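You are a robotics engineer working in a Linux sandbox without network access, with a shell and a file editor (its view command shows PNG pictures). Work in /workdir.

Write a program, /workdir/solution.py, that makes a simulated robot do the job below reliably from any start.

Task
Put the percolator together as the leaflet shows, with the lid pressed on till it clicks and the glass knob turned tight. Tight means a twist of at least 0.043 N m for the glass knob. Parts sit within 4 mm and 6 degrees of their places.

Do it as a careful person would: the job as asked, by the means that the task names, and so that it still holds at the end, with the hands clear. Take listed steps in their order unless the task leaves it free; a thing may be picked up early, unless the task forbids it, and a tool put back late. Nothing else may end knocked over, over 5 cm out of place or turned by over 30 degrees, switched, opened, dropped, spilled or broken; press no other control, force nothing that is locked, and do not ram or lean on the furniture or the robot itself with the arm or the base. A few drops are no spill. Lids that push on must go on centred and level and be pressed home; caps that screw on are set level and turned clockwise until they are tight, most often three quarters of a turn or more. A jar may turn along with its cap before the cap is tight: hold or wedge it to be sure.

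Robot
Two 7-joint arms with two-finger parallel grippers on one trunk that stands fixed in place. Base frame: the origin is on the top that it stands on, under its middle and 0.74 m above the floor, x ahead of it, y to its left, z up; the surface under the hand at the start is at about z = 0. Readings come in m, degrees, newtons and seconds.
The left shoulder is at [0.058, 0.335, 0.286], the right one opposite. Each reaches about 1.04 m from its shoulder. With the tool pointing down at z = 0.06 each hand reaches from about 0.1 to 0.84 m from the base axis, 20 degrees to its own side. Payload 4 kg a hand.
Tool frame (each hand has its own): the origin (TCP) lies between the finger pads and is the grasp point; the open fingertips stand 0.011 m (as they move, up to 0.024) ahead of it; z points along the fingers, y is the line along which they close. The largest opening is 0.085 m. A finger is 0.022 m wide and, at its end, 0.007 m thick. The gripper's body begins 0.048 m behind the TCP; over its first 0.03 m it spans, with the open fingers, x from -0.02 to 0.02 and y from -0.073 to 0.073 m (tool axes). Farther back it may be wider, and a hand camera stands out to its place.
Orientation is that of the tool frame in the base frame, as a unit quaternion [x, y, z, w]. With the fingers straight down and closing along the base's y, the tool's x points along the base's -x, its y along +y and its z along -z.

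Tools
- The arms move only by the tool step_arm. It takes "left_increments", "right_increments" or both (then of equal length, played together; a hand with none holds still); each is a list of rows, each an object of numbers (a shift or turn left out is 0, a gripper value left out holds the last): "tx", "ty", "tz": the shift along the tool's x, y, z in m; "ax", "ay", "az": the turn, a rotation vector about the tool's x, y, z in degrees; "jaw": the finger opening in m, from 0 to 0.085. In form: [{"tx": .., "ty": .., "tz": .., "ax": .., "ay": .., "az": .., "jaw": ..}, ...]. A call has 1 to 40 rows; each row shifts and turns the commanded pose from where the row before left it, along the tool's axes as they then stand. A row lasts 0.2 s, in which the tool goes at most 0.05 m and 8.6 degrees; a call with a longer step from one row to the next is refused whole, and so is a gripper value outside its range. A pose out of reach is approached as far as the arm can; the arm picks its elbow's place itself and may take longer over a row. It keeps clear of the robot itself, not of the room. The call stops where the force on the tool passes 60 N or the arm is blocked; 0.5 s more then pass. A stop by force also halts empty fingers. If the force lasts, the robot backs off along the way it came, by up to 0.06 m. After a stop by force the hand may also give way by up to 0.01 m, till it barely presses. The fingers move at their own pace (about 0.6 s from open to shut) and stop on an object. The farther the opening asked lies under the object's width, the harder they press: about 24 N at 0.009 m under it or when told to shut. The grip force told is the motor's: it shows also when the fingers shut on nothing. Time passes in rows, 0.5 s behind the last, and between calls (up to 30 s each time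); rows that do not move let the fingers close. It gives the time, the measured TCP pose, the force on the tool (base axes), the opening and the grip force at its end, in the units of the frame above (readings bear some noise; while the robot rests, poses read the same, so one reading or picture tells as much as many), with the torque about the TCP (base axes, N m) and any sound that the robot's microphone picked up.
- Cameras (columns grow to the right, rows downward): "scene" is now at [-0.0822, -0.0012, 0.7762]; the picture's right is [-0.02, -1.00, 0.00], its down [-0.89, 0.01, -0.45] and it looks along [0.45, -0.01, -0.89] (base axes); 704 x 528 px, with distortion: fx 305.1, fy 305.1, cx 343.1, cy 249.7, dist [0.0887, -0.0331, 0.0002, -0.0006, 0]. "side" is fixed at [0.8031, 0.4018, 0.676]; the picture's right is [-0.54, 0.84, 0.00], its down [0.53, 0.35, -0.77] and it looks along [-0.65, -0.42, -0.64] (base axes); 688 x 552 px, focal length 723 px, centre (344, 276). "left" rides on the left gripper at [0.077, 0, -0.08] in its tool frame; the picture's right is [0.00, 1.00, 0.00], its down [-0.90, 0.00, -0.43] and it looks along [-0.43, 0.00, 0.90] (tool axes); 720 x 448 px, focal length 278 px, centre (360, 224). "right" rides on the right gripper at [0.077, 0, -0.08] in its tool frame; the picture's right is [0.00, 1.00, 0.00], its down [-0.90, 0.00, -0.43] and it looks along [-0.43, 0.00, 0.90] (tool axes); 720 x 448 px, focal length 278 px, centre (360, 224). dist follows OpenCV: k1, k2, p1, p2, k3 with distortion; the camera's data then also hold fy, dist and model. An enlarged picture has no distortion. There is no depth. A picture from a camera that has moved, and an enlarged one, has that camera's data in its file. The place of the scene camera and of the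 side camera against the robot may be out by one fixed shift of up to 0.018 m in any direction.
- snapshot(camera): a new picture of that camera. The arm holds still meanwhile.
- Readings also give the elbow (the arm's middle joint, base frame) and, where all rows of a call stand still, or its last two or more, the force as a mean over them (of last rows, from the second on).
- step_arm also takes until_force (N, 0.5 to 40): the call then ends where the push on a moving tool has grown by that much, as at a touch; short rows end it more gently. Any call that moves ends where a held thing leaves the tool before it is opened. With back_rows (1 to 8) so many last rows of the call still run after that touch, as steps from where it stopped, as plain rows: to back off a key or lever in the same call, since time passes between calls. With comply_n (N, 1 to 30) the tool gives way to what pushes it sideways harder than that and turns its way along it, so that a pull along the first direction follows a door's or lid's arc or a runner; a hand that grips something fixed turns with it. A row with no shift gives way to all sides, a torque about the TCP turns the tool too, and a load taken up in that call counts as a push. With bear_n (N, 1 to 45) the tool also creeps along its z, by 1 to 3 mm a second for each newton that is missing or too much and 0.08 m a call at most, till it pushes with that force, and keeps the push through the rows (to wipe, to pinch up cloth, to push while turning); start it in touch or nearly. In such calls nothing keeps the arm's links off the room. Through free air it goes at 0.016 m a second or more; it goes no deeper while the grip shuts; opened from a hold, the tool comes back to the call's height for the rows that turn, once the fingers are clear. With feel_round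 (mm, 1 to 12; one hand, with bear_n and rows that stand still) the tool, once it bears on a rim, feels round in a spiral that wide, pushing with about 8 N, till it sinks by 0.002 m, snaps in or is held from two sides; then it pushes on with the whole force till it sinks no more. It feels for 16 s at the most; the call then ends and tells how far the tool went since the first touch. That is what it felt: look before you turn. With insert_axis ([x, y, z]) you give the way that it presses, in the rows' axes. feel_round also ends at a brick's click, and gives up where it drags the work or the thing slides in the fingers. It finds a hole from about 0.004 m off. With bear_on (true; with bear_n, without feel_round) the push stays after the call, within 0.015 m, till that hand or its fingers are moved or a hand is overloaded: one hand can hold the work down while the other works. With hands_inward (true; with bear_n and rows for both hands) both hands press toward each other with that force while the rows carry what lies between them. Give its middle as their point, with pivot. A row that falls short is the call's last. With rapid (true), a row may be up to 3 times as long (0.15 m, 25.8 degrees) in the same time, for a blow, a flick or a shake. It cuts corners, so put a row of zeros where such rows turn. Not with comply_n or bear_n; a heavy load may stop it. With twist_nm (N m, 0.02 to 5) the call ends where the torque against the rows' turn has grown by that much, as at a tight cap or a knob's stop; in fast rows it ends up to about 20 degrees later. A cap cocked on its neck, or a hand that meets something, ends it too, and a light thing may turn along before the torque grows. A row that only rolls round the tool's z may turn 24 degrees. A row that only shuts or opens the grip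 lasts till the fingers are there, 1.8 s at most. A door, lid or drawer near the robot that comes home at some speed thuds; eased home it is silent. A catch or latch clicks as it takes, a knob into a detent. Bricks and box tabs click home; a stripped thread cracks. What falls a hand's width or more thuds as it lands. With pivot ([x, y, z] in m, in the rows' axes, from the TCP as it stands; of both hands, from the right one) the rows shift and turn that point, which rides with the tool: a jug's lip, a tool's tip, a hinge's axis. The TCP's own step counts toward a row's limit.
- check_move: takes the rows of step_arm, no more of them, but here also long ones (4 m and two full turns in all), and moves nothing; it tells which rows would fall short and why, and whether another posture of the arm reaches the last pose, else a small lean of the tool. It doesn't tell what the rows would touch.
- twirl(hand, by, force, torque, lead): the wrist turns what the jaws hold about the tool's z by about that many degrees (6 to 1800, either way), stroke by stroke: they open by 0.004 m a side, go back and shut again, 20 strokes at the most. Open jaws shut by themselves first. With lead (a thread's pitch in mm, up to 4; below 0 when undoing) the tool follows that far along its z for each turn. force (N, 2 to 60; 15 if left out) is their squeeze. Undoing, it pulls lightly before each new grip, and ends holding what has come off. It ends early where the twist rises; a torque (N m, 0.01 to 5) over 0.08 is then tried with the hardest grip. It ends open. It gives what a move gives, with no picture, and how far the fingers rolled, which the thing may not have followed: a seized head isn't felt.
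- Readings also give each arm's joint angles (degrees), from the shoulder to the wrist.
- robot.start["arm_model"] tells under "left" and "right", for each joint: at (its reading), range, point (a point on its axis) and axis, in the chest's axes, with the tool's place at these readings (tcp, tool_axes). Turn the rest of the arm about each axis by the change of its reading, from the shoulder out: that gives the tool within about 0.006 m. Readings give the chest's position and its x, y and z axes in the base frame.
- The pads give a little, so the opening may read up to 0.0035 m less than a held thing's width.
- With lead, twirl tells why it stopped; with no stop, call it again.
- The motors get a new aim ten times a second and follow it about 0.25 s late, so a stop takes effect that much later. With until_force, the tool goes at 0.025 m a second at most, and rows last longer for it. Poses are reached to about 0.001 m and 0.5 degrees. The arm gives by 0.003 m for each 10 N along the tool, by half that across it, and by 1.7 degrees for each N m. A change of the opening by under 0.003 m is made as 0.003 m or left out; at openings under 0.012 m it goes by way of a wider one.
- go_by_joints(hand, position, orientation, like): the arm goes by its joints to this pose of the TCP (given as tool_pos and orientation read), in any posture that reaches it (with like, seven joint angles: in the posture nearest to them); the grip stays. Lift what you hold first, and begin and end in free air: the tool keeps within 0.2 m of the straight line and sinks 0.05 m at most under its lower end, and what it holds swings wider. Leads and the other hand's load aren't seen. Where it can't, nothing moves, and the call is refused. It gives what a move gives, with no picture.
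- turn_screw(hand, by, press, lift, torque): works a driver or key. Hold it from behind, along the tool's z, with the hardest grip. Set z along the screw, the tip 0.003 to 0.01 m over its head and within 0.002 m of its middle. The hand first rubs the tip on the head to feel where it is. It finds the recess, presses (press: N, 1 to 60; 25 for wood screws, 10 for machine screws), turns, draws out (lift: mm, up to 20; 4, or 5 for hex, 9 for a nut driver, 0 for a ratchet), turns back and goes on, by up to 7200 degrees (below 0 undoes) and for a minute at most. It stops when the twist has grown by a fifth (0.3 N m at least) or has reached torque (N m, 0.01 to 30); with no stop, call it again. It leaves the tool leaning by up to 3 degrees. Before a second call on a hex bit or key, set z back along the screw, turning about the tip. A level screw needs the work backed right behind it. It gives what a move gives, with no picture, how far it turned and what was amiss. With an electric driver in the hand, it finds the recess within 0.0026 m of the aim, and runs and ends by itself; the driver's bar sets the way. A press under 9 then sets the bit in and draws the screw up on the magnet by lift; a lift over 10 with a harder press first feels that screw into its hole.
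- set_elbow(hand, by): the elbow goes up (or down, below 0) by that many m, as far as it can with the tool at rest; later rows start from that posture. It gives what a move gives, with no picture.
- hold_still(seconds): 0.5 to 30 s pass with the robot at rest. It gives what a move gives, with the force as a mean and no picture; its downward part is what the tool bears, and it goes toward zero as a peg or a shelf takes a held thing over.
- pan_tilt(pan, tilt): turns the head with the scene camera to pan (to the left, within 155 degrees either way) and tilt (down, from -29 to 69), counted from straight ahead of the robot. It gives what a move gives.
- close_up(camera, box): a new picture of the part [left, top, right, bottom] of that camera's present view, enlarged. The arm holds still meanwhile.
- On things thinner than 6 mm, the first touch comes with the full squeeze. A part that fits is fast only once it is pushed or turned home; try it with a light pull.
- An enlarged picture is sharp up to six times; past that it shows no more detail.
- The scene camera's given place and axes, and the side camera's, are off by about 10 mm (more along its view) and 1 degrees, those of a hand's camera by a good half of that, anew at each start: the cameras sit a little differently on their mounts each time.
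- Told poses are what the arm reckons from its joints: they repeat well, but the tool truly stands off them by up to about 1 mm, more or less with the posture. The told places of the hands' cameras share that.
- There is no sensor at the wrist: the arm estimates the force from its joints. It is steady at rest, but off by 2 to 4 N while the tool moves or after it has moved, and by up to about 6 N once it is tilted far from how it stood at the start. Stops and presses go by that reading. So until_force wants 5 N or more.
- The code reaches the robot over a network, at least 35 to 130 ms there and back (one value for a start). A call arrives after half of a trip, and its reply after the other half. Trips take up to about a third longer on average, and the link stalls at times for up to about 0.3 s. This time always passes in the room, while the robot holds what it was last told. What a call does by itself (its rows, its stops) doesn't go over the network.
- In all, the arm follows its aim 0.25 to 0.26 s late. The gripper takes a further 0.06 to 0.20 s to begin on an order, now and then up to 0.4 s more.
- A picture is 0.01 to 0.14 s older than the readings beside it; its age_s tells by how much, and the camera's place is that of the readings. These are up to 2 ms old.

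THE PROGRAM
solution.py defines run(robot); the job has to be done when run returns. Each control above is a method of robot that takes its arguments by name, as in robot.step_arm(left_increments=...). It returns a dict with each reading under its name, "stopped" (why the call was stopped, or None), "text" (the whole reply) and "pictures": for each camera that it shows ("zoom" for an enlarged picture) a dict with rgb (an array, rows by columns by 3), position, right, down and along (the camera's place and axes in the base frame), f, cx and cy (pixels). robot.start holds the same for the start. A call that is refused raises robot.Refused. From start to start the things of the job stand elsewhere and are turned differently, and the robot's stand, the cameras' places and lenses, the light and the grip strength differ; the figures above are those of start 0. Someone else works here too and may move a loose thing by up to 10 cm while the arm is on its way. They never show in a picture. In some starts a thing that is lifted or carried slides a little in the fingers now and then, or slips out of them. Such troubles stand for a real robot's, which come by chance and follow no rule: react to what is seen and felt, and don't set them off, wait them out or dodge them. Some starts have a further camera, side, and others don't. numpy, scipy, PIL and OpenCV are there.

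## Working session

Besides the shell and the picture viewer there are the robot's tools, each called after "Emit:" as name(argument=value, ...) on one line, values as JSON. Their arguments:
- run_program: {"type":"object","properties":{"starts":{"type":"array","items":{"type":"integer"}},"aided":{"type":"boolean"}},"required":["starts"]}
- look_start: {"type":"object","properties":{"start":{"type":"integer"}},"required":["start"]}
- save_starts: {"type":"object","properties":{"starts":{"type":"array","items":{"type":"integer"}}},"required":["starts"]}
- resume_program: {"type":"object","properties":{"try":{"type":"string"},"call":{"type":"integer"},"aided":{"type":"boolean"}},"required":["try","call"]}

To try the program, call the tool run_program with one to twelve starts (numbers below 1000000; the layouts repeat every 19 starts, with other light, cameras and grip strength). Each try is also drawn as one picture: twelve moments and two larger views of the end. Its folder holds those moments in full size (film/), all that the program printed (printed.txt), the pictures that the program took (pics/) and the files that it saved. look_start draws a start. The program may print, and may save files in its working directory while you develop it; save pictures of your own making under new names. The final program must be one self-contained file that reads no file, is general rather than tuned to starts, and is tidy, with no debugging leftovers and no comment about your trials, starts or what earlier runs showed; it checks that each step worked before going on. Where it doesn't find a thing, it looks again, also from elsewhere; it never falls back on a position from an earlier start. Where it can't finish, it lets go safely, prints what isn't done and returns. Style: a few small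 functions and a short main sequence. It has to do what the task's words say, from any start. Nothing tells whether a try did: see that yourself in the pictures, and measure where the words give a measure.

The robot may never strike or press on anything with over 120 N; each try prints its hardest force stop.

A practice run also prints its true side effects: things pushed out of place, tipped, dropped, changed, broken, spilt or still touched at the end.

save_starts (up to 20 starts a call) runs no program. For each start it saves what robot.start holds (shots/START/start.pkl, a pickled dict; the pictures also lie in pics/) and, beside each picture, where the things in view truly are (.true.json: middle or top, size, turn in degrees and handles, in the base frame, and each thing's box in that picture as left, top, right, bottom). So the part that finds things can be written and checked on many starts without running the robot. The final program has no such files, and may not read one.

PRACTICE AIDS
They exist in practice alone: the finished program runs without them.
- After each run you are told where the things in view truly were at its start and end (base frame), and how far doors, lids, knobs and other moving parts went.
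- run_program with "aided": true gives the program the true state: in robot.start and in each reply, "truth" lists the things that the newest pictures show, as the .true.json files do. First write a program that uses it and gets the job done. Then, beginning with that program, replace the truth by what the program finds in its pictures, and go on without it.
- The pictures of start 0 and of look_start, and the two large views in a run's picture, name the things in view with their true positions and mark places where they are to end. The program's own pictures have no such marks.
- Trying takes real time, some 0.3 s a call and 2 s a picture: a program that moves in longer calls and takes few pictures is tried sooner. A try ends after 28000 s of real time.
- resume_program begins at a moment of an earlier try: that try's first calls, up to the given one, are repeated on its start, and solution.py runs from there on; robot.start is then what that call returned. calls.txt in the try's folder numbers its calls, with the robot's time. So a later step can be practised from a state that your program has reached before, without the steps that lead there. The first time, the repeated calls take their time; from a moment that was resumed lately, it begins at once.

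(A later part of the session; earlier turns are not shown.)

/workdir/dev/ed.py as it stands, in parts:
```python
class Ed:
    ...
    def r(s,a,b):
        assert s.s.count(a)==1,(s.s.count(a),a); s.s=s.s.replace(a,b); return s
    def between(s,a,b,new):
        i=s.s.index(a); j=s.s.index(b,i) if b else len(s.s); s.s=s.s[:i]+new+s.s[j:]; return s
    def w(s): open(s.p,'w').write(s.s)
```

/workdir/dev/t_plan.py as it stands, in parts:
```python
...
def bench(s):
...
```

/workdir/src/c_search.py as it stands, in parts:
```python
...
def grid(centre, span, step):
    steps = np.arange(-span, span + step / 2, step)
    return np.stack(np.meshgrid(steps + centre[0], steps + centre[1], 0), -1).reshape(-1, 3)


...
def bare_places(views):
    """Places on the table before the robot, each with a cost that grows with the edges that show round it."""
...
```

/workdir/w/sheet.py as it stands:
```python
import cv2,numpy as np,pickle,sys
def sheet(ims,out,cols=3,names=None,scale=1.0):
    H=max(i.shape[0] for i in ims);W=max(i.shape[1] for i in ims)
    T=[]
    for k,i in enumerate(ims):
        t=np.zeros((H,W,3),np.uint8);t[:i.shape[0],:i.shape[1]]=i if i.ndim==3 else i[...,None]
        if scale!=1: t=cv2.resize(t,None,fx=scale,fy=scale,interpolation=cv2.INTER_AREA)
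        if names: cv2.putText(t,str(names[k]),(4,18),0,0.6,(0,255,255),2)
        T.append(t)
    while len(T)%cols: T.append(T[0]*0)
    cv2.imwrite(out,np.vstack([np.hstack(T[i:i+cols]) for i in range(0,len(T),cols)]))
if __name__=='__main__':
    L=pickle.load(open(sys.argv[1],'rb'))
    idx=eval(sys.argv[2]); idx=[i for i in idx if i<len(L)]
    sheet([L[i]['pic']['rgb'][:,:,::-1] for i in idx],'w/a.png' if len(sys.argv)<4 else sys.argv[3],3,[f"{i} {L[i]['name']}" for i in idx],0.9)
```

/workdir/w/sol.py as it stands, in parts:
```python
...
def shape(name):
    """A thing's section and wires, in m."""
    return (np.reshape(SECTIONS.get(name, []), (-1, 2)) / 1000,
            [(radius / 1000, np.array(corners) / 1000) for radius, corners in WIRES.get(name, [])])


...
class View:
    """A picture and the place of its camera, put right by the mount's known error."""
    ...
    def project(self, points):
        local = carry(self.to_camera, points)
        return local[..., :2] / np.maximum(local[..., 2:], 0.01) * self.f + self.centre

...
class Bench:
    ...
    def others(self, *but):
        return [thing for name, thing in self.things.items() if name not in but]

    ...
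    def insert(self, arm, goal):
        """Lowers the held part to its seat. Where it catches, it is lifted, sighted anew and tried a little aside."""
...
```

```bash
cd /workdir && cat src/e_plan.py
```

```text
# ---------------------------------------------------------------- planning

# Each part is centred on what it goes onto, its foot ends at the seat, and it may come to rest that much short of it.
Part = namedtuple('Part', 'onto seat short')
PARTS = {
    'stem': Part('pot', 0.004, 0.012),
    'spring': Part('stem', 0.048, 0.01),
    'basket': Part('stem', 0.066, 0.006),
    'filter': Part('basket', 0.070, 0.006),
    'spreader': Part('stem', 0.116, 0.006),
    'lid': Part('pot', 0.122, 0.005),
    'knob': Part('lid', 0.144, 0.004),
}
# A part is gripped on a band of this width, at this height over its foot and this far behind the fingertips.
# It goes into the pot by its first band. The others, of which those with a roll are end to end, serve when it has fallen over.
Band = namedtuple('Band', 'width height depth roll', defaults=[0])
BANDS = {
    'stem': [Band(0.0088, 0.127, 0.012), Band(0.0088, 0.065, 0.012)],
    'spring': [Band(0.0138, 0.011, 0.004), Band(0.0177, 0.009, 0.005, 90)],
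    'basket': [Band(0.0134, 0.037, 0.012), Band(0.0822, 0.018, 0.012), Band(0.05, 0.025, -0.022, 90)],
    'filter': [Band(0.0214, 0.010, 0.006), Band(0.0722, 0.001, 0.008)],
    'spreader': [Band(0.0172, 0.009, 0.005)],
    'lid': [Band(0.0298, 0.023, 0.003)],
    'knob': [Band(0.0328, 0.017, 0.005), Band(0.0312, 0.0156, 0.008, 90)],
}
TIPPED = {'basket': [40], 'filter': [70]}  # tilts from which a part drops onto its foot by itself
LEANS = (-41, 71)  # between these leans the hand stays off the table
Plan = namedtuple('Plan', 'arm part band grasp goal into_pot')


def gape(band):
    return min(band.width + 0.016, 0.085)


def post(x, y, radius, low, high):
    return np.vstack([ring(radius, z, 24)[0] + [x, y, 0] for z in np.arange(low, high, 0.02)])


def cheapest(options, extra):
    """Of the (cost, option) pairs, the one that costs least with its extra cost added."""
    least = np.inf, None
    for cost, option in sorted(options, key=lambda pair: pair[0]):
        if cost < least[0] and (cost := cost + extra(option)) < least[0]:
            least = cost, option
    return least


def grasp_on(part, band, slant):
    """The tool pose that grips the part at this slant to its axis, with the fingertips off the part and the table."""
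    depth = abs(np.cos(np.radians(slant))) * band.depth + abs(np.sin(np.radians(slant))) * 0.008
    at = part.at @ tool_pose(UP * band.height, 0, slant, band.roll) @ pose(UP * (depth - fingertip(band.width)))
    corners = list(product((-0.011, 0.011), (-band.width / 2 - 0.004, band.width / 2 + 0.004), [fingertip(band.width)]))
    floor = part.points()[:, 2].min()
    for lift in np.arange(0, 0.012, 0.001):
        tips = carry(raised(at, lift), corners)
        if min(part.distance(tips).min(), tips[:, 2].min() - floor) > 0.0015:
            break
    return raised(at, lift)


def grasps(part, band):
    """All grasps that close about level, each as its slant, the part turned to face it, and the tool pose."""
    part = lying(part.name, part.middle, heading(part.axis), part.tilt)
    for turn, slant in product(range(0, 360, 15), range(-180, 180, 180 if band.roll else 10)):
        _, lean, roll = attitude(part.at @ tool_pose(UP, turn, slant, band.roll))
        if LEANS[0] < lean < LEANS[1] and abs(roll) < 12:
            turned = Thing(part.name, part.at @ pose(yaw=turn))
            yield slant, turned, grasp_on(turned, band, slant)


def aligned(at, held, foot):
    """The tool pose next to the given one in which the held part stands upright on this point."""
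    part = held.moved(at)
    return pose(foot) @ nudge([0, 0, 0, *np.cross(part.axis, UP)]) @ pose(-part.foot) @ at


def viewpoint(at, held, foot):
    """A pose in which the camera sees past the held part, straight down onto the point."""
    back = unit(at[:3, 0] * [1, 1, 0]) * max(held.radius + 0.018, 0.05)
    return aligned(at, held, foot - back + UP * 0.025)


def hover(arm, grasp):
    """A pose from which to look down on a grasp, leant as little as the reach allows."""
    place = aloft(raised(grasp, 0.1))[:3, 3]
    poses = [tool_pose(place, heading(grasp[:, 0]), lean) for lean in (0, 10, -10, 20, -20, 30, -30, 40)]
    return next((at for at in poses if arm.strain(at) < np.inf), poses[0])


def effort(arm, at):
    """How little a pose suits the arm, the more so if it has been tried in vain."""
    tried = sum(2 + 15 * (gap_between(at, other) < 0.09) for other in arm.tried)
    return arm.strain(at) + 40 * max(0, -arm.side * at[1, 3]) + tried


def crowding(arm, at, band, points, part, others=()):
    """The cost of coming straight down to the part past the points, and of the other poses that go with that."""
    column = [raised(at, z) for z in (0, 0.012, 0.025, 0.06, 0.1, 0.15)]
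    strain = max(arm.strain(other) for other in (column[3], *others))
    if strain == np.inf or any(room(other, gape(band), part.points()) < 0 for other in column[:4]):
        return np.inf
    least = min(room(other, gape(band), points) for other in (*column, *others))
    return strain / 2 + 1200 * max(0, 0.02 - least) if least > 0.003 else np.inf


def goal_in_pot(arm, held, band, stack, points):
    """The best tool pose in which to let go of the part in the pot, as deep as the hand has room, and its cost."""
    inner = np.vstack([[thing.top] if thing.name == 'stem' else thing.points() for thing in stack])
    seat, entry = (stack[0].foot + UP * z for z in (PARTS[held.name].seat, max(thing.top[2] for thing in stack)))
    for drop in np.arange(0, 0.046, 0.002):
        goals = [pose(seat + UP * drop, yaw) @ inv(held.at) for yaw in range(0, 360, 30)]
        if room(goals[0], gape(band), inner) > 0.005:
            return cheapest([(300 * drop + effort(arm, at), at) for at in goals],
                            lambda at: crowding(arm, at, band, points, held.moved(at), [viewpoint(at, held, entry)]))
    return np.inf, None


def goal_on_table(arm, part, band, grasp, places, points):
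    """The best tool pose in which to set the part down, nearer to upright or easier to get at, and its cost."""
    held, goals = part.moved(inv(grasp)), []
    for (tilt, height), side in product(rests(part.name, TIPPED), (1, -1)):
        rest = lying(part.name, UP * height, 0, side * tilt).at @ pose(yaw=band.roll) @ inv(held.at)
        if tilt < part.tilt + 20 and LEANS[0] < attitude(rest)[1] < LEANS[1] and abs(attitude(rest)[2]) < 3:
            goals += [(tilt + cost + effort(arm, at), at)
                      for cost, place in places if tilt < part.tilt - 20 or norm(place - part.middle) > 0.08
                      for yaw in range(0, 360, 30) for at in [pose(place, yaw) @ rest]]
    return cheapest(goals, lambda at: crowding(arm, at, band, points, held.moved(at)))


def easiest(part, arms, stack, places, obstacles):
    """The easiest way to get the part into the pot or, failing that, nearer to it, if there is any."""
    points = {arm: obstacles(arm, part.name) for arm in arms}
    places = [(cost + 8 / (norm(points[arms[0]][:, :2] - place[:2], axis=1).min() + 0.04), place) for cost, place in places]
    goals, options = {}, []
    for arm, band in product(arms, BANDS[part.name][:None if part.tilt > 30 else 1]):
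        for slant, turned, grasp in grasps(part, band):
            plan = Plan(arm, turned, band, grasp, None, False)
            options.append((100 + effort(arm, grasp), (slant, plan)))
            if band == BANDS[part.name][0] and abs(slant) <= 40:
                options.append((abs(slant) + effort(arm, grasp), (slant, plan._replace(into_pot=True))))

    def goal(slant, plan):
        arm, part, band, grasp, _, into_pot = plan
        if (key := (arm, band, slant, into_pot)) not in goals:
            goals[key] = (goal_in_pot(arm, part.moved(inv(grasp)), band, stack, obstacles(arm, part.name, 'pot')) if into_pot
                          else goal_on_table(arm, part, band, grasp, places, points[arm]))
        return goals[key]

    def extra(option):
        arm, part, band, grasp, _, _ = option[1]
        cost = crowding(arm, grasp, band, points[arm], part, [hover(arm, grasp)])
        return cost + goal(*option)[0] if cost < np.inf else cost

    option = cheapest(options, extra)[1]
    return option and option[1]._replace(goal=goal(*option)[1])
```

```bash
cd /workdir && cat src/f_task.py; cat dev/hooks.py; cat dev/build.sh
```

```text
# ---------------------------------------------------------------- the job

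TILES = list(product((0.28, 0.68), (0.33, 0, -0.33)))  # the middles of the scene camera's close-ups


class Bench:
    """The robot, and what it knows of the things before it."""

    def __init__(self, robot):
        self.robot = robot
        self.arms = [Arm(robot, 'left', 1), Arm(robot, 'right', -1)]
        self.things = {}  # where each thing on the table was last seen
        self.done = []  # the parts that are in the pot
        self.places = []  # where a part could be set down
        self.mistaken = []  # places where a closer look did not bear out a match
        self.drift = np.zeros(3)  # the error of the scene camera's place
        self.scene = self.plan = None

    def seat(self, name):
        return Thing(name, pose(self.things['pot'].foot + UP * PARTS[name].seat))

    def stack(self):
        return [self.things['pot'], *map(self.seat, self.done)]

    def others(self, *but):
        return [thing for name, thing in self.things.items() if name not in but]

    def obstacles(self, arm, *but):
        robot = [post(0, 0, 0.06, 0, 0.7)] + [post(*other.shoulder[:2], 0.07, 0, 0.35) for other in self.arms]
        robot += [post(*other.home[:2, 3], 0.08, 0.34, 0.7) for other in self.arms if other is not arm]
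        parts = self.stack()[1:] if 'pot' in self.things and 'pot' not in but else []
        return np.vstack(robot + [thing.points() for thing in self.others(*but) + parts])

    def park(self, *but):
        for arm in self.arms:
            if arm not in but:
                arm.park(self.obstacles(arm))

    def travel(self, arm, goal):
        self.park(arm)
        arm.travel(goal, self.obstacles(arm))

    # ------------------------------------------------------------ looking

    def scene_view(self, point, radius):
        picture = close_up(self.robot, 'scene', self.scene, np.array(point), radius)
        return View({**picture, 'position': picture['position'] + self.drift})

    def hand_views(self):
        """Close-ups from the hands, high over one part of the table after another."""
        for (x, y), arm in product(((0.3, 0.1), (0.3, 0.35), (0.55, 0.35), (0.55, 0.1)), self.arms):
            if not arm.held:
                self.travel(arm, tool_pose((x, y * arm.side, 0.36)))
                yield [(arm.look(centre, 0.12), centre, 0.1) for centre in grid((x, y * arm.side), 0.09, 0.18)]

    def pick_out(self, name, sights, fallen):
        """The best match for a thing in these views, away from what is known to be something else."""
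        found = [thing for view, centre, span in sights for thing in find(view.cover(self.others(name)), name, centre, span, fallen)]
        found = best(thing for thing in found if all(norm(thing.middle - place) > 0.02 for place in self.mistaken))
        return found if seen(found) else None

    def survey(self, names, wanted):
        """Looks for the named things with the scene camera, and goes on with the hands' for the one that is wanted."""
        self.park(*(arm for arm in self.arms if arm.held))
        sights = [(self.scene_view((*centre, 0), 0.2), centre, 0.2) for centre in TILES]
        views = [view for view, *_ in sights]
        self.things = {thing.name: thing for thing in self.others(*names)}
        self.things['leaflet'] = find_leaflet(self.scene_view((0.4, 0, 0), 1), views)
        self.places = bare_places(views)
        for name in names:
            found = self.pick_out(name, sights, fallen=name == wanted and self.plan is not None)
            if name == wanted and not found:
                found = next(filter(None, (self.pick_out(name, nearer, True) for nearer in self.hand_views())), None)
            if found and name == 'pot':
                self.set_pot(found, views, found.foot[2])
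            elif found:
                self.things[name] = found
        if wanted not in self.things:
            self.mistaken = []
            raise Trouble(f'the {wanted} is nowhere to be seen')

    def facing(self):
        return heading(self.things['fittings'].at[:, 0]) if 'fittings' in self.things else None

    def set_pot(self, seen, views, floor=0.):
        self.things['pot'] = Thing('pot', pose((*seen.foot[:2], floor)))
        self.things['fittings'] = find_fittings(views, self.things['pot'], self.stack()[1:], self.facing())

    def follow_pot(self, views, span):
        """Finds the pot again, by its rim or its lid. Tells how far it has moved, or None if it isn't seen."""
        pot = self.things['pot']
        marks = [pot] * ('lid' not in self.done) + [self.seat('lid')] * ('spreader' in self.done)
        found = best(fit(thing, views, (5, 5, 0.5, 0, 0, 0), 0.0015, 0.006) for mark in marks
                     for thing in search(views[0], mark.name, mark.foot, span, [(0, mark.middle[2] - 0.004)]))
        if seen(found):
            self.set_pot(found, views)
            return norm(found.foot[:2] - pot.foot[:2])

    def calibrate(self, arm):
        """Finds how the hand's camera sits on its mount, from where the pot shows when seen from five sides."""
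        sights, arm.mount = [], np.eye(4)
        for turn, offset in ((0, (0, 0, 0.17)), (100, (0, 0.04, 0.09)), (0, (-0.06, 0, 0.08)), (-100, (0, -0.04, 0.09)),
                             (0, (0.02, 0, 0.08))):
            pot = self.things['pot']
            yaw = heading(pot.foot - arm.shoulder) + turn
            self.travel(arm, tool_pose(carry(pose(pot.top, yaw), offset), yaw))
            view = arm.look(pot.top, 0.085 if sights else 0.18)
            found = best(find(view, 'pot', pot.foot, 0.04 if sights else 0.13))
            if not seen(found):
                del self.things['pot']
                raise Trouble('the pot is not where it was')
            found = fit(found, [view], (5, 5, 10, 1, 1, 0), 0.0015, 0.005)
            self.things['pot'] = Thing('pot', pose((*found.top[:2], 0)))
            sights.append((view.told, carry(view.to_camera, found.top)))

        def misses(guess):
            rim = [*guess[6:], pot.height]
            return np.concatenate([carry(told @ nudge(guess[:6]), point) - rim for told, point in sights] + [guess[:6] * 0.02])

        solved = least_squares(misses, [0] * 6 + [*pot.foot[:2]], x_scale=0.01, loss='soft_l1', f_scale=0.0005)
        if abs(solved.fun).max() > 0.004:
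            raise Trouble('the views of the pot do not agree')
        arm.mount = nudge(solved.x[:6])
        self.follow_pot([arm.look(pot.top, 0.11)], 0.02)

    def prepare(self):
        """Finds the pot, puts the three cameras right by it, and then finds the parts."""
        self.robot.pan_tilt(pan=0, tilt=58)
        self.scene = View(self.robot.snapshot(camera='scene')['pictures']['scene'])
        self.survey(['pot'], 'pot')
        for arm in self.arms:
            self.calibrate(arm)
        self.park()
        pot = self.things['pot']
        view = self.scene_view(pot.middle, 0.13)
        found = best(fit(thing, [view], (20, 20, 20, 1, 1, 0), 0.003, 0.01) for thing in find(view, 'pot', pot.foot, 0.05))
        if seen(found):
            self.drift += pot.middle - found.middle
        self.survey(self.loose(), 'stem')

    def loose(self):
        """The parts that are not yet in the pot, those that are easiest to see first."""
        return [name for name in ('basket', 'lid', 'filter', 'spreader', 'stem', 'knob', 'spring') if name not in self.done]

    def inspect(self, arm, name):
        """Finds the part again from above, with its neighbours, and returns a close view of it."""
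        part = self.things.pop(name)
        view = arm.look(part.middle, 0.16)
        for other in self.others('leaflet', 'pot', 'fittings'):
            found = refit(other, [view], 0.003, 0.01)
            if found.match > 0.5:
                self.things[other.name] = found
        for guess in apart(find(view.cover(self.others()), name, part.middle, 0.12, part.tilt > 30), 0.04, 3):
            view = arm.look(guess.middle, 1.3 * guess.size + 0.015).cover(self.others())
            found = best(find(view, name, guess.middle, 0.015, part.tilt > 30))
            if seen(found):
                self.things[name] = found
                return view
        self.mistaken.append(part.middle)
        raise Trouble(f'the {name} is not where it was seen')

    def sight(self, arm, goal):
        """Brings the held part next to the pot's axis, and returns the point at which it has to enter."""
        for _ in range(4):
            entry = self.things['pot'].foot + UP * max(thing.top[2] for thing in self.stack())
            self.travel(arm, viewpoint(goal, arm.held, entry))
            view = arm.look(entry, 0.075).cover([arm.held.moved(arm.at)])
            moved = self.follow_pot([view], 0.03)
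            if moved is not None and moved < 0.008:
                break
            if moved is None:
                arm.go(raised(arm.at, 0.1))
                if self.follow_pot([arm.look(entry, 0.2).cover([arm.held.moved(arm.at)])], 0.13) is None:
                    self.survey(['pot'], 'pot')
        else:
            raise Trouble('the pot is not found again')
        arm.check_grip()
        onto = next(thing for thing in self.stack() if thing.name == PARTS[arm.held.name].onto)
        if onto.name == 'stem':
            view = arm.look(onto.top, 0.015).cover([arm.held.moved(arm.at)])
            onto = Thing('tip', pose(onto.top - UP * Thing('tip').height))
        onto = fit(onto, [view], (2, 2, 0.3, 0, 0, 0), 0.001, 0.004)
        return np.r_[onto.top[:2], entry[2]]

    def in_place(self, arm, name):
        """The part as two views into the pot show it, if it sits where it belongs."""
        views = []
        for turn in (-40, 40):
            pot = self.things['pot']
            yaw = heading(pot.foot - arm.shoulder) + turn
            self.travel(arm, tool_pose(carry(pose(pot.foot, yaw), (0.02, 0, 0.23)), yaw))
            if not views:
                self.follow_pot([arm.look(pot.top, 0.1)], 0.03)
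            seat = self.seat(name)
            views.append(arm.look(seat.middle, seat.size + 0.012))
        rest = [thing for thing in self.stack() if thing.name != name]
        part = fit(seat, views, (2, 2, 3, 1, 1, 0), 0.0015, 0.004, rest)
        shown = np.mean([view.evidence(part, rest) for view in views]) > 0.35
        off = part.middle - seat.middle
        return part if shown and max(norm(off[:2]), abs(off[2])) < 0.004 and part.tilt < 5 else None

    # ------------------------------------------------------------ handling

    def choose(self, name):
        """The easiest plan that is within reach all the way."""
        for _ in range(4):
            plan = easiest(self.things[name], self.arms, self.stack(), self.places, self.obstacles)
            if not plan:
                return None
            arm, grasp, goal = plan.arm, plan.grasp, plan.goal
            self.park(arm)
            if arm.reaches([aloft(arm.at), hover(arm, grasp), aloft(grasp), grasp, aloft(grasp), aloft(goal), goal]):
                return plan
            arm.tried += [grasp, goal]

    def grip(self, arm, part, band, grasp):
        arm.move(raised(grasp, 0.02))
        arm.lower(grasp)
        if arm.at[2, 3] > grasp[2, 3] + 0.004:
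            raise Trouble(f'the fingers met something beside the {part.name}')
        arm.jaw(0)
        if abs(arm.opening - band.width) > 0.004:
            raise Trouble(f'the fingers missed the {part.name}')
        arm.held = part.moved(inv(arm.at))

    def pick(self, name):
        """Takes the part from the table, after a look from above and another from close by."""
        plan = self.choose(name)
        for _ in range(3):
            place = self.things[name].middle
            arm = plan.arm if plan else min(self.arms, key=lambda arm: abs(norm(place - arm.shoulder) - 0.45))
            self.travel(arm, hover(arm, plan.grasp if plan else tool_pose(place, heading(place - arm.shoulder))))
            view = self.inspect(arm, name)
            plan = self.choose(name)
            if not plan:
                raise Trouble(f'no hand can take the {name} as it lies')
            if plan.arm is arm and norm(self.things[name].middle - place) < 0.04:
                break
        arm = plan.arm
        arm.tried.append(plan.grasp)
        arm.jaw(gape(plan.band))
        self.travel(arm, raised(plan.grasp, 0.045))
        part = refit(plan.part, [view, arm.look(plan.part.middle, 1.3 * plan.part.size + 0.005).cover(self.others(name))], 0.0015, 0.004)
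        if not seen(part):
            raise Trouble(f'the {name} has moved')
        self.plan = plan._replace(part=part, grasp=part.at @ inv(plan.part.at) @ plan.grasp)
        self.grip(arm, part, plan.band, self.plan.grasp)
        arm.tried.append(plan.goal)
        del self.things[name]
        return self.plan

    def let_go(self, arm):
        arm.jaw(arm.opening + 0.01)
        arm.go(raised(arm.at, max(0.05, 0.2 - arm.at[2, 3])))

    def set_down(self, arm, goal):
        self.travel(arm, raised(goal, 0.03))
        arm.lower(raised(goal, -0.008))
        self.things[arm.held.name] = arm.held.moved(arm.at)
        self.let_go(arm)

    def insert(self, arm, goal):
        """Lowers the held part to its seat. Where it catches, it is lifted, sighted anew and tried a little aside."""
        name, end = arm.held.name, self.plan.part.moved(goal @ inv(self.plan.grasp)).foot[2]
        for aside in ((0, 0), (1.3, 0), (-1.3, 0), (0, 1.2), (0, -1.2), (2.8, 0), (-2.8, 0)):
            entry, aside = self.sight(arm, goal), goal[:3, :2] @ aside * [0.001, 0.001, 0]
            for height in (0.025, 0.014, 0.005):
                arm.move(aligned(goal, arm.held, entry + aside + UP * height))
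            # The basket's long tube takes the stem along, back to the middle of the pot.
            middle = self.things['pot'].foot if name == 'basket' else entry
            arm.lower(aligned(goal, arm.held, np.r_[middle[:2], end - 0.002] + aside))
            if arm.held.moved(arm.at).foot[2] < end + PARTS[name].short:
                return self.let_go(arm)
        raise Trouble(f'the {name} does not go in')

    def bring(self, name):
        """Takes the part to the pot, after setting it upright or within easier reach where that is needed."""
        for _ in range(5):
            plan = self.pick(name)
            if plan.into_pot:
                return self.insert(plan.arm, plan.goal)
            self.set_down(plan.arm, plan.goal)
        raise Trouble(f'the {name} does not stand up')

    def put_in(self, name):
        taken = name not in self.things and self.plan and self.plan.part.name == name
        if not (taken and self.in_place(self.plan.arm, name)):
            if name not in self.things:
                self.survey(self.loose(), name)
            self.bring(name)
            if not self.in_place(self.plan.arm, name):
                raise Trouble(f'the {name} is not seen in its place')
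        self.done.append(name)
        self.mistaken = []
        for arm in self.arms:
            arm.tried = []

    def regrip(self, name, turn):
        """Grips the topmost part from straight above, the hand turned by so much from its middle position."""
        arm = min(self.arms, key=lambda arm: arm.strain(tool_pose(self.seat(name).top, heading(self.seat(name).top - arm.shoulder)))
                  + (arm is not self.plan.arm))
        part = self.in_place(arm, name)
        if not part:
            raise Trouble(f'the {name} is not seen in its place')
        part = Thing(name, pose((*part.middle[:2], self.seat(name).foot[2]), heading(part.foot - arm.shoulder) + turn))
        band = BANDS[name][0]
        arm.jaw(gape(band))
        self.travel(arm, raised(grasp_on(part, band, 0), 0.04))
        self.grip(arm, part, band, grasp_on(part, band, 0))
        arm.held = None
        return arm, part, band

    def press_lid(self):
        arm = self.regrip('lid', 0)[0]
        for force in (30, 45, 45):
            arm.step([{}] * 12, bear_n=force)
            if any(arm.clicked for arm in self.arms):
                return self.let_go(arm)
        raise Trouble('the lid does not click')

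    def tighten_knob(self):
        """Turns the knob while pressing the pot onto the table, till the pot turns along. That takes a twist well above tight."""
        arm, knob, band = self.regrip('knob', 72)
        grasp, before = grasp_on(knob, band, 0), self.facing()
        for stroke in range(1, 49):
            arm.step([{'az': 6}] * 3, bear_n=10)
            self.follow_pot([arm.look(self.things['pot'].top, 0.12)], 0.01)
            if wrap(before - self.facing()) > 6:
                self.let_go(arm)
                if not self.in_place(arm, 'knob') or wrap(before - self.facing()) < 4:
                    raise Trouble('the knob is not sure to be tight')
                return
            if stroke % 8 == 0:
                arm.jaw(gape(band))
                grasp[:2, 3] = self.things['pot'].foot[:2]
                arm.go(raised(grasp, 0.01))
                self.grip(arm, knob, band, grasp)
                arm.held = None
        raise Trouble('the knob does not get tight')

    def recover(self):
        """Sets down whatever is held where it was taken from, and parks the arms."""
        for arm in self.arms:
            if arm.held:
                self.set_down(arm, self.plan.grasp)
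            elif arm.at[2, 3] < 0.2:
                self.let_go(arm)
        self.park()


def attempt(bench, step):
    """Tells whether the step worked, at the first go or a later one."""
    for retry in range(8):
        try:
            if retry:
                bench.recover()
            step()
            return True
        except (Trouble, bench.robot.Refused) as trouble:
            print(trouble)
    return False


def run(robot):
    bench = Bench(robot)
    steps = [('find the pot and its parts', bench.prepare)]
    for name in PARTS:
        steps.append((f'put in the {name}', partial(bench.put_in, name)))
        if name == 'lid':
            steps.append(('press the lid home', bench.press_lid))
    steps.append(('turn the knob tight', bench.tighten_knob))
    while steps and attempt(bench, steps[0][1]):
        steps.pop(0)
    attempt(bench, bench.recover)
    print('Not done: ' + ', '.join(title for title, _ in steps) if steps else 'The percolator is together.')


# ==== DEV HOOKS ====
import pickle as _pk, time as _tm
_F=open('dev.txt','w');_print=print
def print(*a,**k): _print(*a,file=_F,flush=True); (len(a)==1 and str(a[0])[0] not in ' #') and _print(*a)
_LOG=[];_J=[];_T={};_S={}
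_N={'stem':'pump stem','spring':'basket spring','basket':'coffee basket','filter':'filter disc','spreader':'spreader plate','lid':'percolator lid','knob':'glass knob','pot':'percolator pot'}
def _r(v,k=1e3,n=1): return (np.asarray(v,float)*k).round(n).tolist()
def _err(t):
    x=_T.get(_N.get(t.name))
    if not x: return ''
    c=np.array(x['centre'])
    if t.name=='pot': a=np.radians(x['yaw']); c=c-0.0175*np.array([np.cos(a),np.sin(a),0])
    return f" err{_r(t.middle-c)} tt{x['tilt']}"
def _d(t): return 'None' if t is None else f"{t.name} m{t.match:.2f} {_r(t.foot)} t{t.tilt:.1f}"+_err(t)
class _Robot:
    def __init__(s,r): s.r=r; s.start=r.start; s.Refused=r.Refused; s.n=0; s.t=0
    def __getattr__(s,k):
        def f(**a):
            s.n+=1; r=getattr(s.r,k)(**a)
            if 'truth' in r and r['pictures']:
                for t in r['truth']: _T[t['name']]=t
            if k=='check_move' and 'short' in r['text']: print('   CHECK',r['text'][:200])
            if 't' in r:
                s.t=r['t']; _S['last']=r
                n=[l for l in r['text'].split('head pan')[1].split('\n')[1:] if l and 'so far' not in l]
                if n: print(f'   [{s.n}] NOTE',[l[:90] for l in n])
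                for l in r['text'].split('\n'):
                    if 'out of reach' in l: print(f'   [{s.n}] SHORT',l[:6],l[50:190])
                _J.append(r['left_joint angles']+r['right_joint angles'])
                if k=='go_by_joints': print(f'   [{s.n}] UNWIND',a['hand'],_J[-2][7*(a['hand']=='right'):][:7] if len(_J)>1 else '',r[a['hand']+'_joint angles'])
                for h in ('left','right'):
                    e=r[h+'_elbow']
                    if e[2]<0.3 or abs(e[1])>0.68: print('   ELBOW',h,e,r[h+'_joint angles'])
            for c,p in r.get('pictures',{}).items():
                q={x:y for x,y in p.items() if x!='rgb'}; q['jpg']=cv2.imencode('.jpg',p['rgb'][:,:,::-1],[1,96,cv2.IMWRITE_JPEG_SAMPLING_FACTOR,cv2.IMWRITE_JPEG_SAMPLING_FACTOR_444])[1]
                _LOG.append(dict(call=s.n,cam=a.get('camera'),pic=q,truth=r.get('truth'),name=_S.get('where'),
                    arms={x.name:(x.at,x.opening,x.mount,x.held and (x.held.name,x.held.at)) for x in _S['b'].arms},things={k:t.at for k,t in _S['b'].things.items()},done=list(_S['b'].done)))
            return r
        return f
def _wrap(cls,name,after):
    f=getattr(cls,name)
    def g(s,*a,**k):
        _S['where']=name; n=_S['r'].n
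        if name in ('put_in','press_lid','tighten_knob','prepare'): print(f'## {name} {a} call {n} t {_S["r"].t:.0f} pic {len(_LOG)}'); _save()
        pre=s.held if cls is Arm else None
        r=f(s,*a,**k); m=after(s,a,r,pre)
        if m: print(f' {name}[{len(_LOG)-1}]',m)
        return r
    setattr(cls,name,g)
def _save():
    b=_S['b']; _S.setdefault('states',{})[_S['r'].n]=dict(things={k:t.at for k,t in b.things.items()},done=list(b.done),places=list(b.places),drift=b.drift.copy(),mounts=[a.mount for a in b.arms])
_no=lambda s,a,r,p:None
for _k in ('put_in','press_lid','tighten_knob'): _wrap(Bench,_k,_no)
_wrap(Bench,'prepare',lambda s,a,r,p:f'drift {_r(s.drift)}')
_wrap(Bench,'survey',lambda s,a,r,p:''.join('\n      '+_d(t) for t in s.things.values()))
_wrap(Bench,'calibrate',lambda s,a,r,p:f'{a[0].name} {_r(a[0].mount[:3,3])} {_r(Rotation.from_matrix(a[0].mount[:3,:3]).as_rotvec(degrees=True),1,2)} res {_S.get("res")} '+_d(s.things['pot']))
_ls=least_squares
def least_squares(*a,**k):
    r=_ls(*a,**k); _S['res']=round(abs(r.fun).max()*1e3,2); return r
_wrap(Bench,'inspect',lambda s,a,r,p:_d(s.things[a[1]]))
_wrap(Bench,'choose',lambda s,a,r,p:'NONE' if not r else f"{r.arm.name} grasp {_r(attitude(r.grasp),1,0)} goal {_r(r.goal[:3,3],1e3,0)} {_r(attitude(r.goal),1,0)} pot {r.into_pot} band {BANDS[a[0]].index(r.band)}")
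_wrap(Bench,'grip',lambda s,a,r,p:_d(a[1])+f' w {a[0].opening} off {_r(a[0].at[:3,3]-a[3][:3,3])}')
_wrap(Bench,'sight',lambda s,a,r,p:f"{_r(r)} rel pot {_r((r-s.things['pot'].foot)[:2])} m{_S['fit'].match:.2f}"+_err(s.things['pot']))
_wrap(Bench,'in_place',lambda s,a,r,p:f"{'ok' if r else 'NO'} rel {_r(_S['fit'].middle-s.seat(a[1]).middle)} ev {_S['ev'][-2:]} "+_d(_S['fit']))
_wrap(Bench,'follow_pot',lambda s,a,r,p:(f"moved {r} yaw {heading(s.things['fittings'].at[:,0]):.1f} m{s.things['fittings'].match:.2f} true {[_T.get(_N[k],{}).get('yaw') for k in ('pot','lid','knob')]} z {s.plan.arm.at[2,3]:.4f} Mz {_S['last'][s.plan.arm.name+'_moment'][2]}" if r is None or r>0.005 or 'knob' in s.done else None) if s.plan else None)
_wrap(Arm,'check_grip',lambda s,a,r,p:f"shift {_r(s.held.middle-p.middle)} turn {angle(s.held.axis,p.axis):.1f} "+_d(s.held.moved(s.at)))
_wrap(Arm,'lower',lambda s,a,r,p:(f"off {_r(s.at[:3,3]-a[0][:3,3])} foot {s.held.moved(s.at).foot[2]*1e3:.1f} F {_S['last'][s.name+'_ft_force']}" if s.held else None))
_fit=fit
def fit(*a,**k):
    _S['fit']=_fit(*a,**k); return _S['fit']
_ev=View.evidence
def _e(s,*a):
    r=_ev(s,*a); _S.setdefault('ev',[]).append(round(float(r),2)); return r
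View.evidence=_e
_best=best
def best(x):
    r=_best(x)
    if r: _S['fit']=r
    return r
_init=Bench.__init__
def _i(s,r): _S['b']=s; _init(s,r)
Bench.__init__=_i
_run=run
def run(robot):
    _S['r']=_Robot(robot)
    try: _run(_S['r'])
    finally:
        _pk.dump(_LOG,open('log.pkl','wb')); _pk.dump(_S.get('states'),open('states.pkl','wb')); print('   JOINTS',np.min(_J,0).round(),np.max(_J,0).round()); np.save('joints.npy',_J); print('calls',_S['r'].n,'t',_S['r'].t)
#!/bin/bash
cd /workdir; if [ "$1" = final ]; then cat src/*.py > solution.py; else cat src/*.py dev/hooks.py $1 > solution.py; fi; python3 -c "import ast;ast.parse(open('solution.py').read())"; wc -l solution.py
```

```bash
cd /workdir && cat dev/lib.py dev/t_mc.py dev/t_plan.py; ls dev w | head -80
```

```text
import sys,pickle,glob,json,time,types
sys.path[:0]=['/workdir/w']
from sheet import sheet
import numpy as np,cv2
cv2.setNumThreads(1)
def source(): return ''.join(open(f).read() for f in sorted(glob.glob('/workdir/src/*.py')))
open('/workdir/w/sol.py','w').write(source())
from sol import *
import sol
NAME={'stem':'pump stem','spring':'basket spring','basket':'coffee basket','filter':'filter disc','spreader':'spreader plate','lid':'percolator lid','knob':'glass knob','pot':'percolator pot','leaflet':'percolator leaflet'}
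def true(start):
    T={}
    for s in (start%19,start%19+19):
      for f in glob.glob(f'/workdir/shots/{s}/pics/*.true.json'):
        for t in json.load(open(f))['things']: T[t['name']]=t
    out={k:T[n] for k,n in NAME.items() if n in T}
    for k,t in out.items():
        t['c']=np.array(t['centre'])
        if k=='pot': a=np.radians(t['yaw']); t['c']=t['c']-0.0175*np.array([np.cos(a),np.sin(a),0])
    return out
def draw(view,things,im=None,col=(0,0,255)):
    if im is None: im=(255*np.clip(view.image,0,1)**1.5).astype(np.uint8)[:,:,::-1].copy()
    for t in things:
        for p in view.project(carry(t.at,view.marks(t)[0])): cv2.circle(im,tuple(np.round(p*16).astype(int).tolist()),10,col,-1,cv2.LINE_AA,4)
    return im
def mountof(x):
    m=np.eye(4); m[:3,:3]=Rotation.from_rotvec(x[:3]).as_matrix().T; m[:3,3]=x[3:6]; return m
def tool(r,h):
    T=np.eye(4);T[:3,:3]=Rotation.from_quat(r[h+'_orientation']).as_matrix();T[:3,3]=r[h+'_tool_pos']; return T
SURVEY=sorted(glob.glob('/workdir/runs/01[34]_start*'),key=lambda s:int(s.split('start')[1]))
def crop(v,things,c,r,n=280,gain=1.5):
    p=v.project(c); w=int(r/v.pixel(c)); k=n/(2*w)
    im=cv2.resize(cv2.getRectSubPix(v.image[:,:,::-1].copy(),(2*w,2*w),tuple(p)),(n,n),interpolation=cv2.INTER_CUBIC)
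    im=(255*np.clip((im-im.mean())*gain+.5,0,1)).astype(np.uint8)
    for t in things:
        for q in v.project(carry(t.at,v.marks(t)[0])): cv2.circle(im,tuple(((q-p)*k+n/2-.5).round().astype(int).tolist()),1,(0,0,255),-1)
    return im
def tile(s,c):
    L=pickle.load(open([x for x in SURVEY if x.endswith('start%d'%s)][0]+'/log.pkl','rb'))
    return min([View(l['pic']) for l in L[1:]],key=lambda v:norm(v.project(c)-[352,262]))
def load(run):
    d=sorted(glob.glob(f'/workdir/runs/{run}*'))[0]; L=pickle.load(open(d+'/log.pkl','rb'))
    for l in L: l['pic']['rgb']=cv2.imdecode(l['pic']['jpg'],1)[:,:,::-1]
    return L
def view(l,cover=True):
    if l['cam']=='scene': return View(l['pic'])
    at,op,mount,held=l['arms'][l['cam']]; v=View(l['pic'],mount)
    return v.cover([Hand(at,op)]) if cover else v
def held(l):
    at,op,mount,h=l['arms'][l['cam']]; return Thing(h[0],at@h[1])
def known(l): return {k:Thing(k,a) for k,a in l['things'].items()}
def truth(l,k):
    return next((t for t in l['truth'] or [] if t['name']==NAME[k]),None)
np.set_printoptions(suppress=True,linewidth=200)
def polar(v,at,h,r0,r1,n=160,m=720,gain=2):
    a=np.linspace(0,2*np.pi,m,endpoint=False)+np.radians(heading(carry(inv(at),v.eye))); r=np.linspace(r1,r0,n)[:,None]/1e3
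    P=carry(at,np.dstack([r*np.cos(a),r*np.sin(a),h/1e3+0*r*a]))
    im=cv2.remap(v.image[:,:,::-1].copy(),v.project(P).astype(np.float32),None,cv2.INTER_CUBIC)
    im=(255*np.clip((im-im.mean())*gain+.5,0,1)).astype(np.uint8)
    for k in range(int(np.ceil(r0)),int(r1)+1):
        y=int(round((r1-k)/(r1-r0)*(n-1)))
        for x in range(0,m,90): cv2.line(im,(x,y),(x+6,y),(0,0,255),1)
        cv2.putText(im,str(k),(8,y+4),0,.35,(0,255,255),1)
    return im
def old(run,i):
    C=pickle.load(open('/workdir/w/cal8.pkl','rb')); l=_old(run)[i]; return View(l['pic'],mountof(C[l['hand']])),l
@lru_cache
def _old(run): return pickle.load(open(f'/workdir/runs/{run}_start4/log.pkl','rb'))
def centre(v,z=0.016):
    h,w=v.open.shape; d=inv(v.to_camera)[:3,:3]@np.r_[(np.array([w/2,h/2])-v.centre)/v.f,1]; return v.eye+d*(z-v.eye[2])/d[2]
from t_plan import *
from multiprocessing import Pool
def one(seed):
    rng=np.random.default_rng(seed); s=seed%19; b=bench(s); name=list(PARTS)[rng.integers(7)] if len(sys.argv)<4 else sys.argv[3]; fallen=sys.argv[2]=='fallen'
    if fallen and len(sys.argv)<4: name=['stem','spring','basket','knob'][rng.integers(4)]
    for k in PARTS:
        if k==name: break
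        t=b.things.pop(k); b.done.append(k)
    t0=b.things.pop(name); pts=b.obstacles(b.arms[0])
    while True:
        a=rng.uniform(0,6.283); c=t0.middle[:2]+rng.uniform(0.05,0.1)*np.array([np.cos(a),np.sin(a)])
        R=rests(name); tilt,h=R[rng.integers(1,len(R))] if fallen else R[0]
        if name=='basket' and fallen: tilt,h=R[1]
        t=Thing(name,pose((*c,h),rng.uniform(0,360),tilt)@pose(-Thing(name).middle))
        if t.distance(pts).min()>0.005 and min(norm(c-x.middle[:2])-x.radius for x in b.others('leaflet','fittings'))>t.radius and min(norm(c-x.shoulder[:2]) for x in b.arms)>0.07+t.radius: break
    b.things[name]=t; out=f'{seed} L{s} {name} {c.round(2)} t{tilt} h{heading(t.axis):.0f}'; t0=time.time()
    for k in range(5):
        p=plan(b,name)
        if not p: out+=' NONE'; break
        g=attitude(p.grasp); out+=f" |{p.arm.name[0]} {g[0]:.0f},{g[1]:.0f}"
        new=p.part.moved(p.goal@inv(p.grasp))
        if p.into_pot: out+=f" d{(new.foot[2]-PARTS[name].seat)*1e3:.0f}"; break
        out+=f' b{BANDS[name].index(p.band)}->t{new.tilt:.0f} {new.foot[:2].round(2)}'
        b.things[name]=Thing(name,pose(new.middle*[1,1,0])) if round(new.tilt) in TIPPED.get(name,[]) else new
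    else: out+=' LOOP'
    return out+f' {time.time()-t0:.0f}s'
if __name__=='__main__':
    with Pool(2) as p:
        for o in p.imap(one,eval(sys.argv[1])): print(o,flush=True)
from lib import *
def bench(s):
    class R: pass
    R.start=pickle.load(open(f'/workdir/shots/{s}/start.pkl','rb'))
    b=Bench(R); T=true(s)
    for k,t in T.items():
        if k=='leaflet': b.things[k]=Thing(k,pose(t['c']*[1,1,0],t['yaw']+90))
        elif k=='pot': b.things[k]=Thing(k,pose(t['c']*[1,1,0])); b.things['fittings']=Thing('fittings',pose(t['c']*[1,1,0],t['yaw']))
        else:
            yaw={(6,'knob'):-100,(10,'spring'):90}.get((s%19,k),0)
            b.things[k]=Thing(k,pose(t['c'],yaw,t['tilt'])@pose(-Thing(k).middle))
    d=[x for x in SURVEY if int(x.split('start')[1])%19==s%19][0]
    b.places=bare_places([View(l['pic']) for l in pickle.load(open(d+'/log.pkl','rb'))[1:]])
    return b
def plan(b,name): return easiest(b.things[name],b.arms,b.stack(),b.places,b.obstacles)
if __name__=='__main__':
  for s in eval(sys.argv[1]):
    b=bench(s); out=f'{s:2d}'; t0=time.time()
    for name in PARTS:
        for k in range(4):
            p=plan(b,name)
            if not p: out+=f' {name} NONE'; break
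            g=attitude(p.grasp); out+=f" |{name[:3]} {p.arm.name[0]} {g[0]:.0f},{g[1]:.0f}"
            new=p.part.moved(p.goal@inv(p.grasp))
            if p.into_pot: out+=f" d{(new.foot[2]-PARTS[name].seat)*1e3:.0f}"; break
            b.things[name]=new; out+=f' ->t{new.tilt:.0f} {np.round(attitude(p.goal)[:2])} {new.foot.round(2)}'
        t=b.things.pop(name); b.done.append(name)
    print(out,f'{time.time()-t0:.0f}s',flush=True)
dev:
build.sh
cal0.py
cal1.py
ed.py
hb.py
hooks.py
lib.py
prof.py
prof2.py
sets.py
t1.py
t_cal.py
t_crop.py
t_cue.py
t_fit.py
t_h.py
t_halo.py
t_k.py
t_leaf.py
t_mc.py
t_plan.py
t_scene.py
t_seen.py
t_size.py
t_spr.py
t_spr2.py
t_yaw.py
v1.py
x0.py
x1.py
x2.py

w:
A.txt
B.txt
a.png
b.png
c.png
cal0.npy
cal8.pkl
known19.pkl
known20.pkl
known21.pkl
known22.pkl
known23.pkl
known24.pkl
known25.pkl
known26.pkl
known27.pkl
known28.pkl
known29.pkl
known30.pkl
known31.pkl
known32.pkl
known33.pkl
known34.pkl
known35.pkl
known36.pkl
known37.pkl
mc_f.txt
mc_up.txt
s19.png
s25.png
sheet.py
sheet0.png
sheet1.png
sheet2.png
sheet3.png
sol.py
src_019
```

```bash
cd /workdir && python3 - <<'E'
import sys; sys.path.insert(0,'dev')
from ed import Ed
Ed('src/c_search.py').between('def bare_places','def refit','''def bare_places(views, spread):
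    """Places amid the spread of points known to be on the table, each with a cost that grows with the edges round it."""
    def cost(place):
        view = min(views, key=lambda view: norm(view.project(place) - np.array(view.open.shape[::-1]) / 2))
        field = cv2.remap(view.field(2)[0], np.float32(view.project(grid(place, 0.04, 0.002))[None]), None, cv2.INTER_LINEAR)
        return 400 * np.percentile(norm(field, axis=2), 98) ** .5 + 30 * norm(place - [0.35, 0, 0])

    hull = cv2.convexHull(np.float32(spread)[:, :2].copy())
    places = [place for place in grid((0.65, 0), 0.45, 0.05) if cv2.pointPolygonTest(hull, place[:2], True) > -0.03]
    return sorted(((cost(place), place) for place in places), key=lambda pair: pair[0])[:70]


''').w()
E
sed -n 50,68p src/c_search.py; cat dev/ed.py
cat > dev/t_places.py <<'E'
from t_plan import *
ims=[]
for s in range(19):
    b=bench(s); v=View(b.robot.start['pictures']['scene'])
    im=b.robot.start['pictures']['scene']['rgb'][:,:,::-1].copy()
    for c,p in b.places:
        cv2.circle(im,tuple(v.project(p).astype(int).tolist()),4,(0,255,0) if c<20 else (0,255,255) if c<35 else (0,0,255),-1)
    cv2.putText(im,f'{s} n{len(b.places)}',(10,30),0,1,(255,0,0),2); ims.append(cv2.resize(im,(400,300)))
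ims+=[0*ims[0]]
cv2.imwrite('/workdir/w/a.png',np.vstack([np.hstack(ims[i:i+5]) for i in range(0,20,5)]))
E
python3 - <<'E'
import sys; sys.path.insert(0,'/workdir/dev')
from ed import Ed
Ed('/workdir/dev/t_plan.py').r("'rb'))[1:]])","'rb'))[1:]],[a.shoulder for a in b.arms]+[t.foot for t in b.others()])").w()
E
export OMP_NUM_THREADS=1 OPENBLAS_NUM_THREADS=1; cd dev; python3 t_places.py
```

```text
    cue = np.where(share > 0.5, cv2.GaussianBlur(cue * shown, (0, 0), 0.3 * size) / (share + 1e-6), -np.inf)
    around = np.sort([np.roll(cue, step[:2].astype(int), (0, 1)) for step in ring(1.4 * size, 0, 16)[0]], 0)[-2]
    cue = np.where((share > 0.7) & (around > -np.inf), cue - np.maximum(around, -100), 0)
    if name == 'knob':
        cue *= cv2.GaussianBlur(top[..., 1], (0, 0), 0.3 * size) > 0.75 * np.percentile(top[..., 1], 85)
    peaks = (cue == cv2.dilate(cue, np.ones((25, 25)))) & (cue > 0.3)
    return [(min(cue[peaks][k], 1), places[peaks][k]) for k in np.argsort(-cue[peaks])[:3]]


def bare_places(views, spread):
    """Places amid the spread of points known to be on the table, each with a cost that grows with the edges round it."""
    def cost(place):
        view = min(views, key=lambda view: norm(view.project(place) - np.array(view.open.shape[::-1]) / 2))
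        field = cv2.remap(view.field(2)[0], np.float32(view.project(grid(place, 0.04, 0.002))[None]), None, cv2.INTER_LINEAR)
        return 400 * np.percentile(norm(field, axis=2), 98) ** .5 + 30 * norm(place - [0.35, 0, 0])

    hull = cv2.convexHull(np.float32(spread)[:, :2].copy())
    places = [place for place in grid((0.65, 0), 0.45, 0.05) if cv2.pointPolygonTest(hull, place[:2], True) > -0.03]
    return sorted(((cost(place), place) for place in places), key=lambda pair: pair[0])[:70]
class Ed:
    def __init__(s,f): s.p='/workdir/'+f; s.s=open(s.p).read()
    def r(s,a,b):
        assert s.s.count(a)==1,(s.s.count(a),a); s.s=s.s.replace(a,b); return s
    def between(s,a,b,new):
        i=s.s.index(a); j=s.s.index(b,i) if b else len(s.s); s.s=s.s[:i]+new+s.s[j:]; return s
    def w(s): open(s.p,'w').write(s.s)Traceback (most recent call last):
  File "<stdin>", line 3, in <module>
  File "/workdir/dev/ed.py", line 2, in __init__
    def __init__(s,f): s.p='/workdir/'+f; s.s=open(s.p).read()
                                              ~~~~^^^^^
FileNotFoundError: [Errno 2] No such file or directory: '/workdir//workdir/dev/t_plan.py'
Traceback (most recent call last):
  File "/workdir/dev/t_places.py", line 4, in <module>
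    b=bench(s); v=View(b.robot.start['pictures']['scene'])
  File "/workdir/dev/t_plan.py", line 13, in bench
    b.places=bare_places([View(l['pic']) for l in pickle.load(open(d+'/log.pkl','rb'))[1:]])
             ~~~~~~~~~~~^^^^^^^^^^^^^^^^^^^^^^^^^^^^^^^^^^^^^^^^^^^^^^^^^^^^^^^^^^^^^^^^^^^^
TypeError: bare_places() missing 1 required positional argument: 'spread'
```

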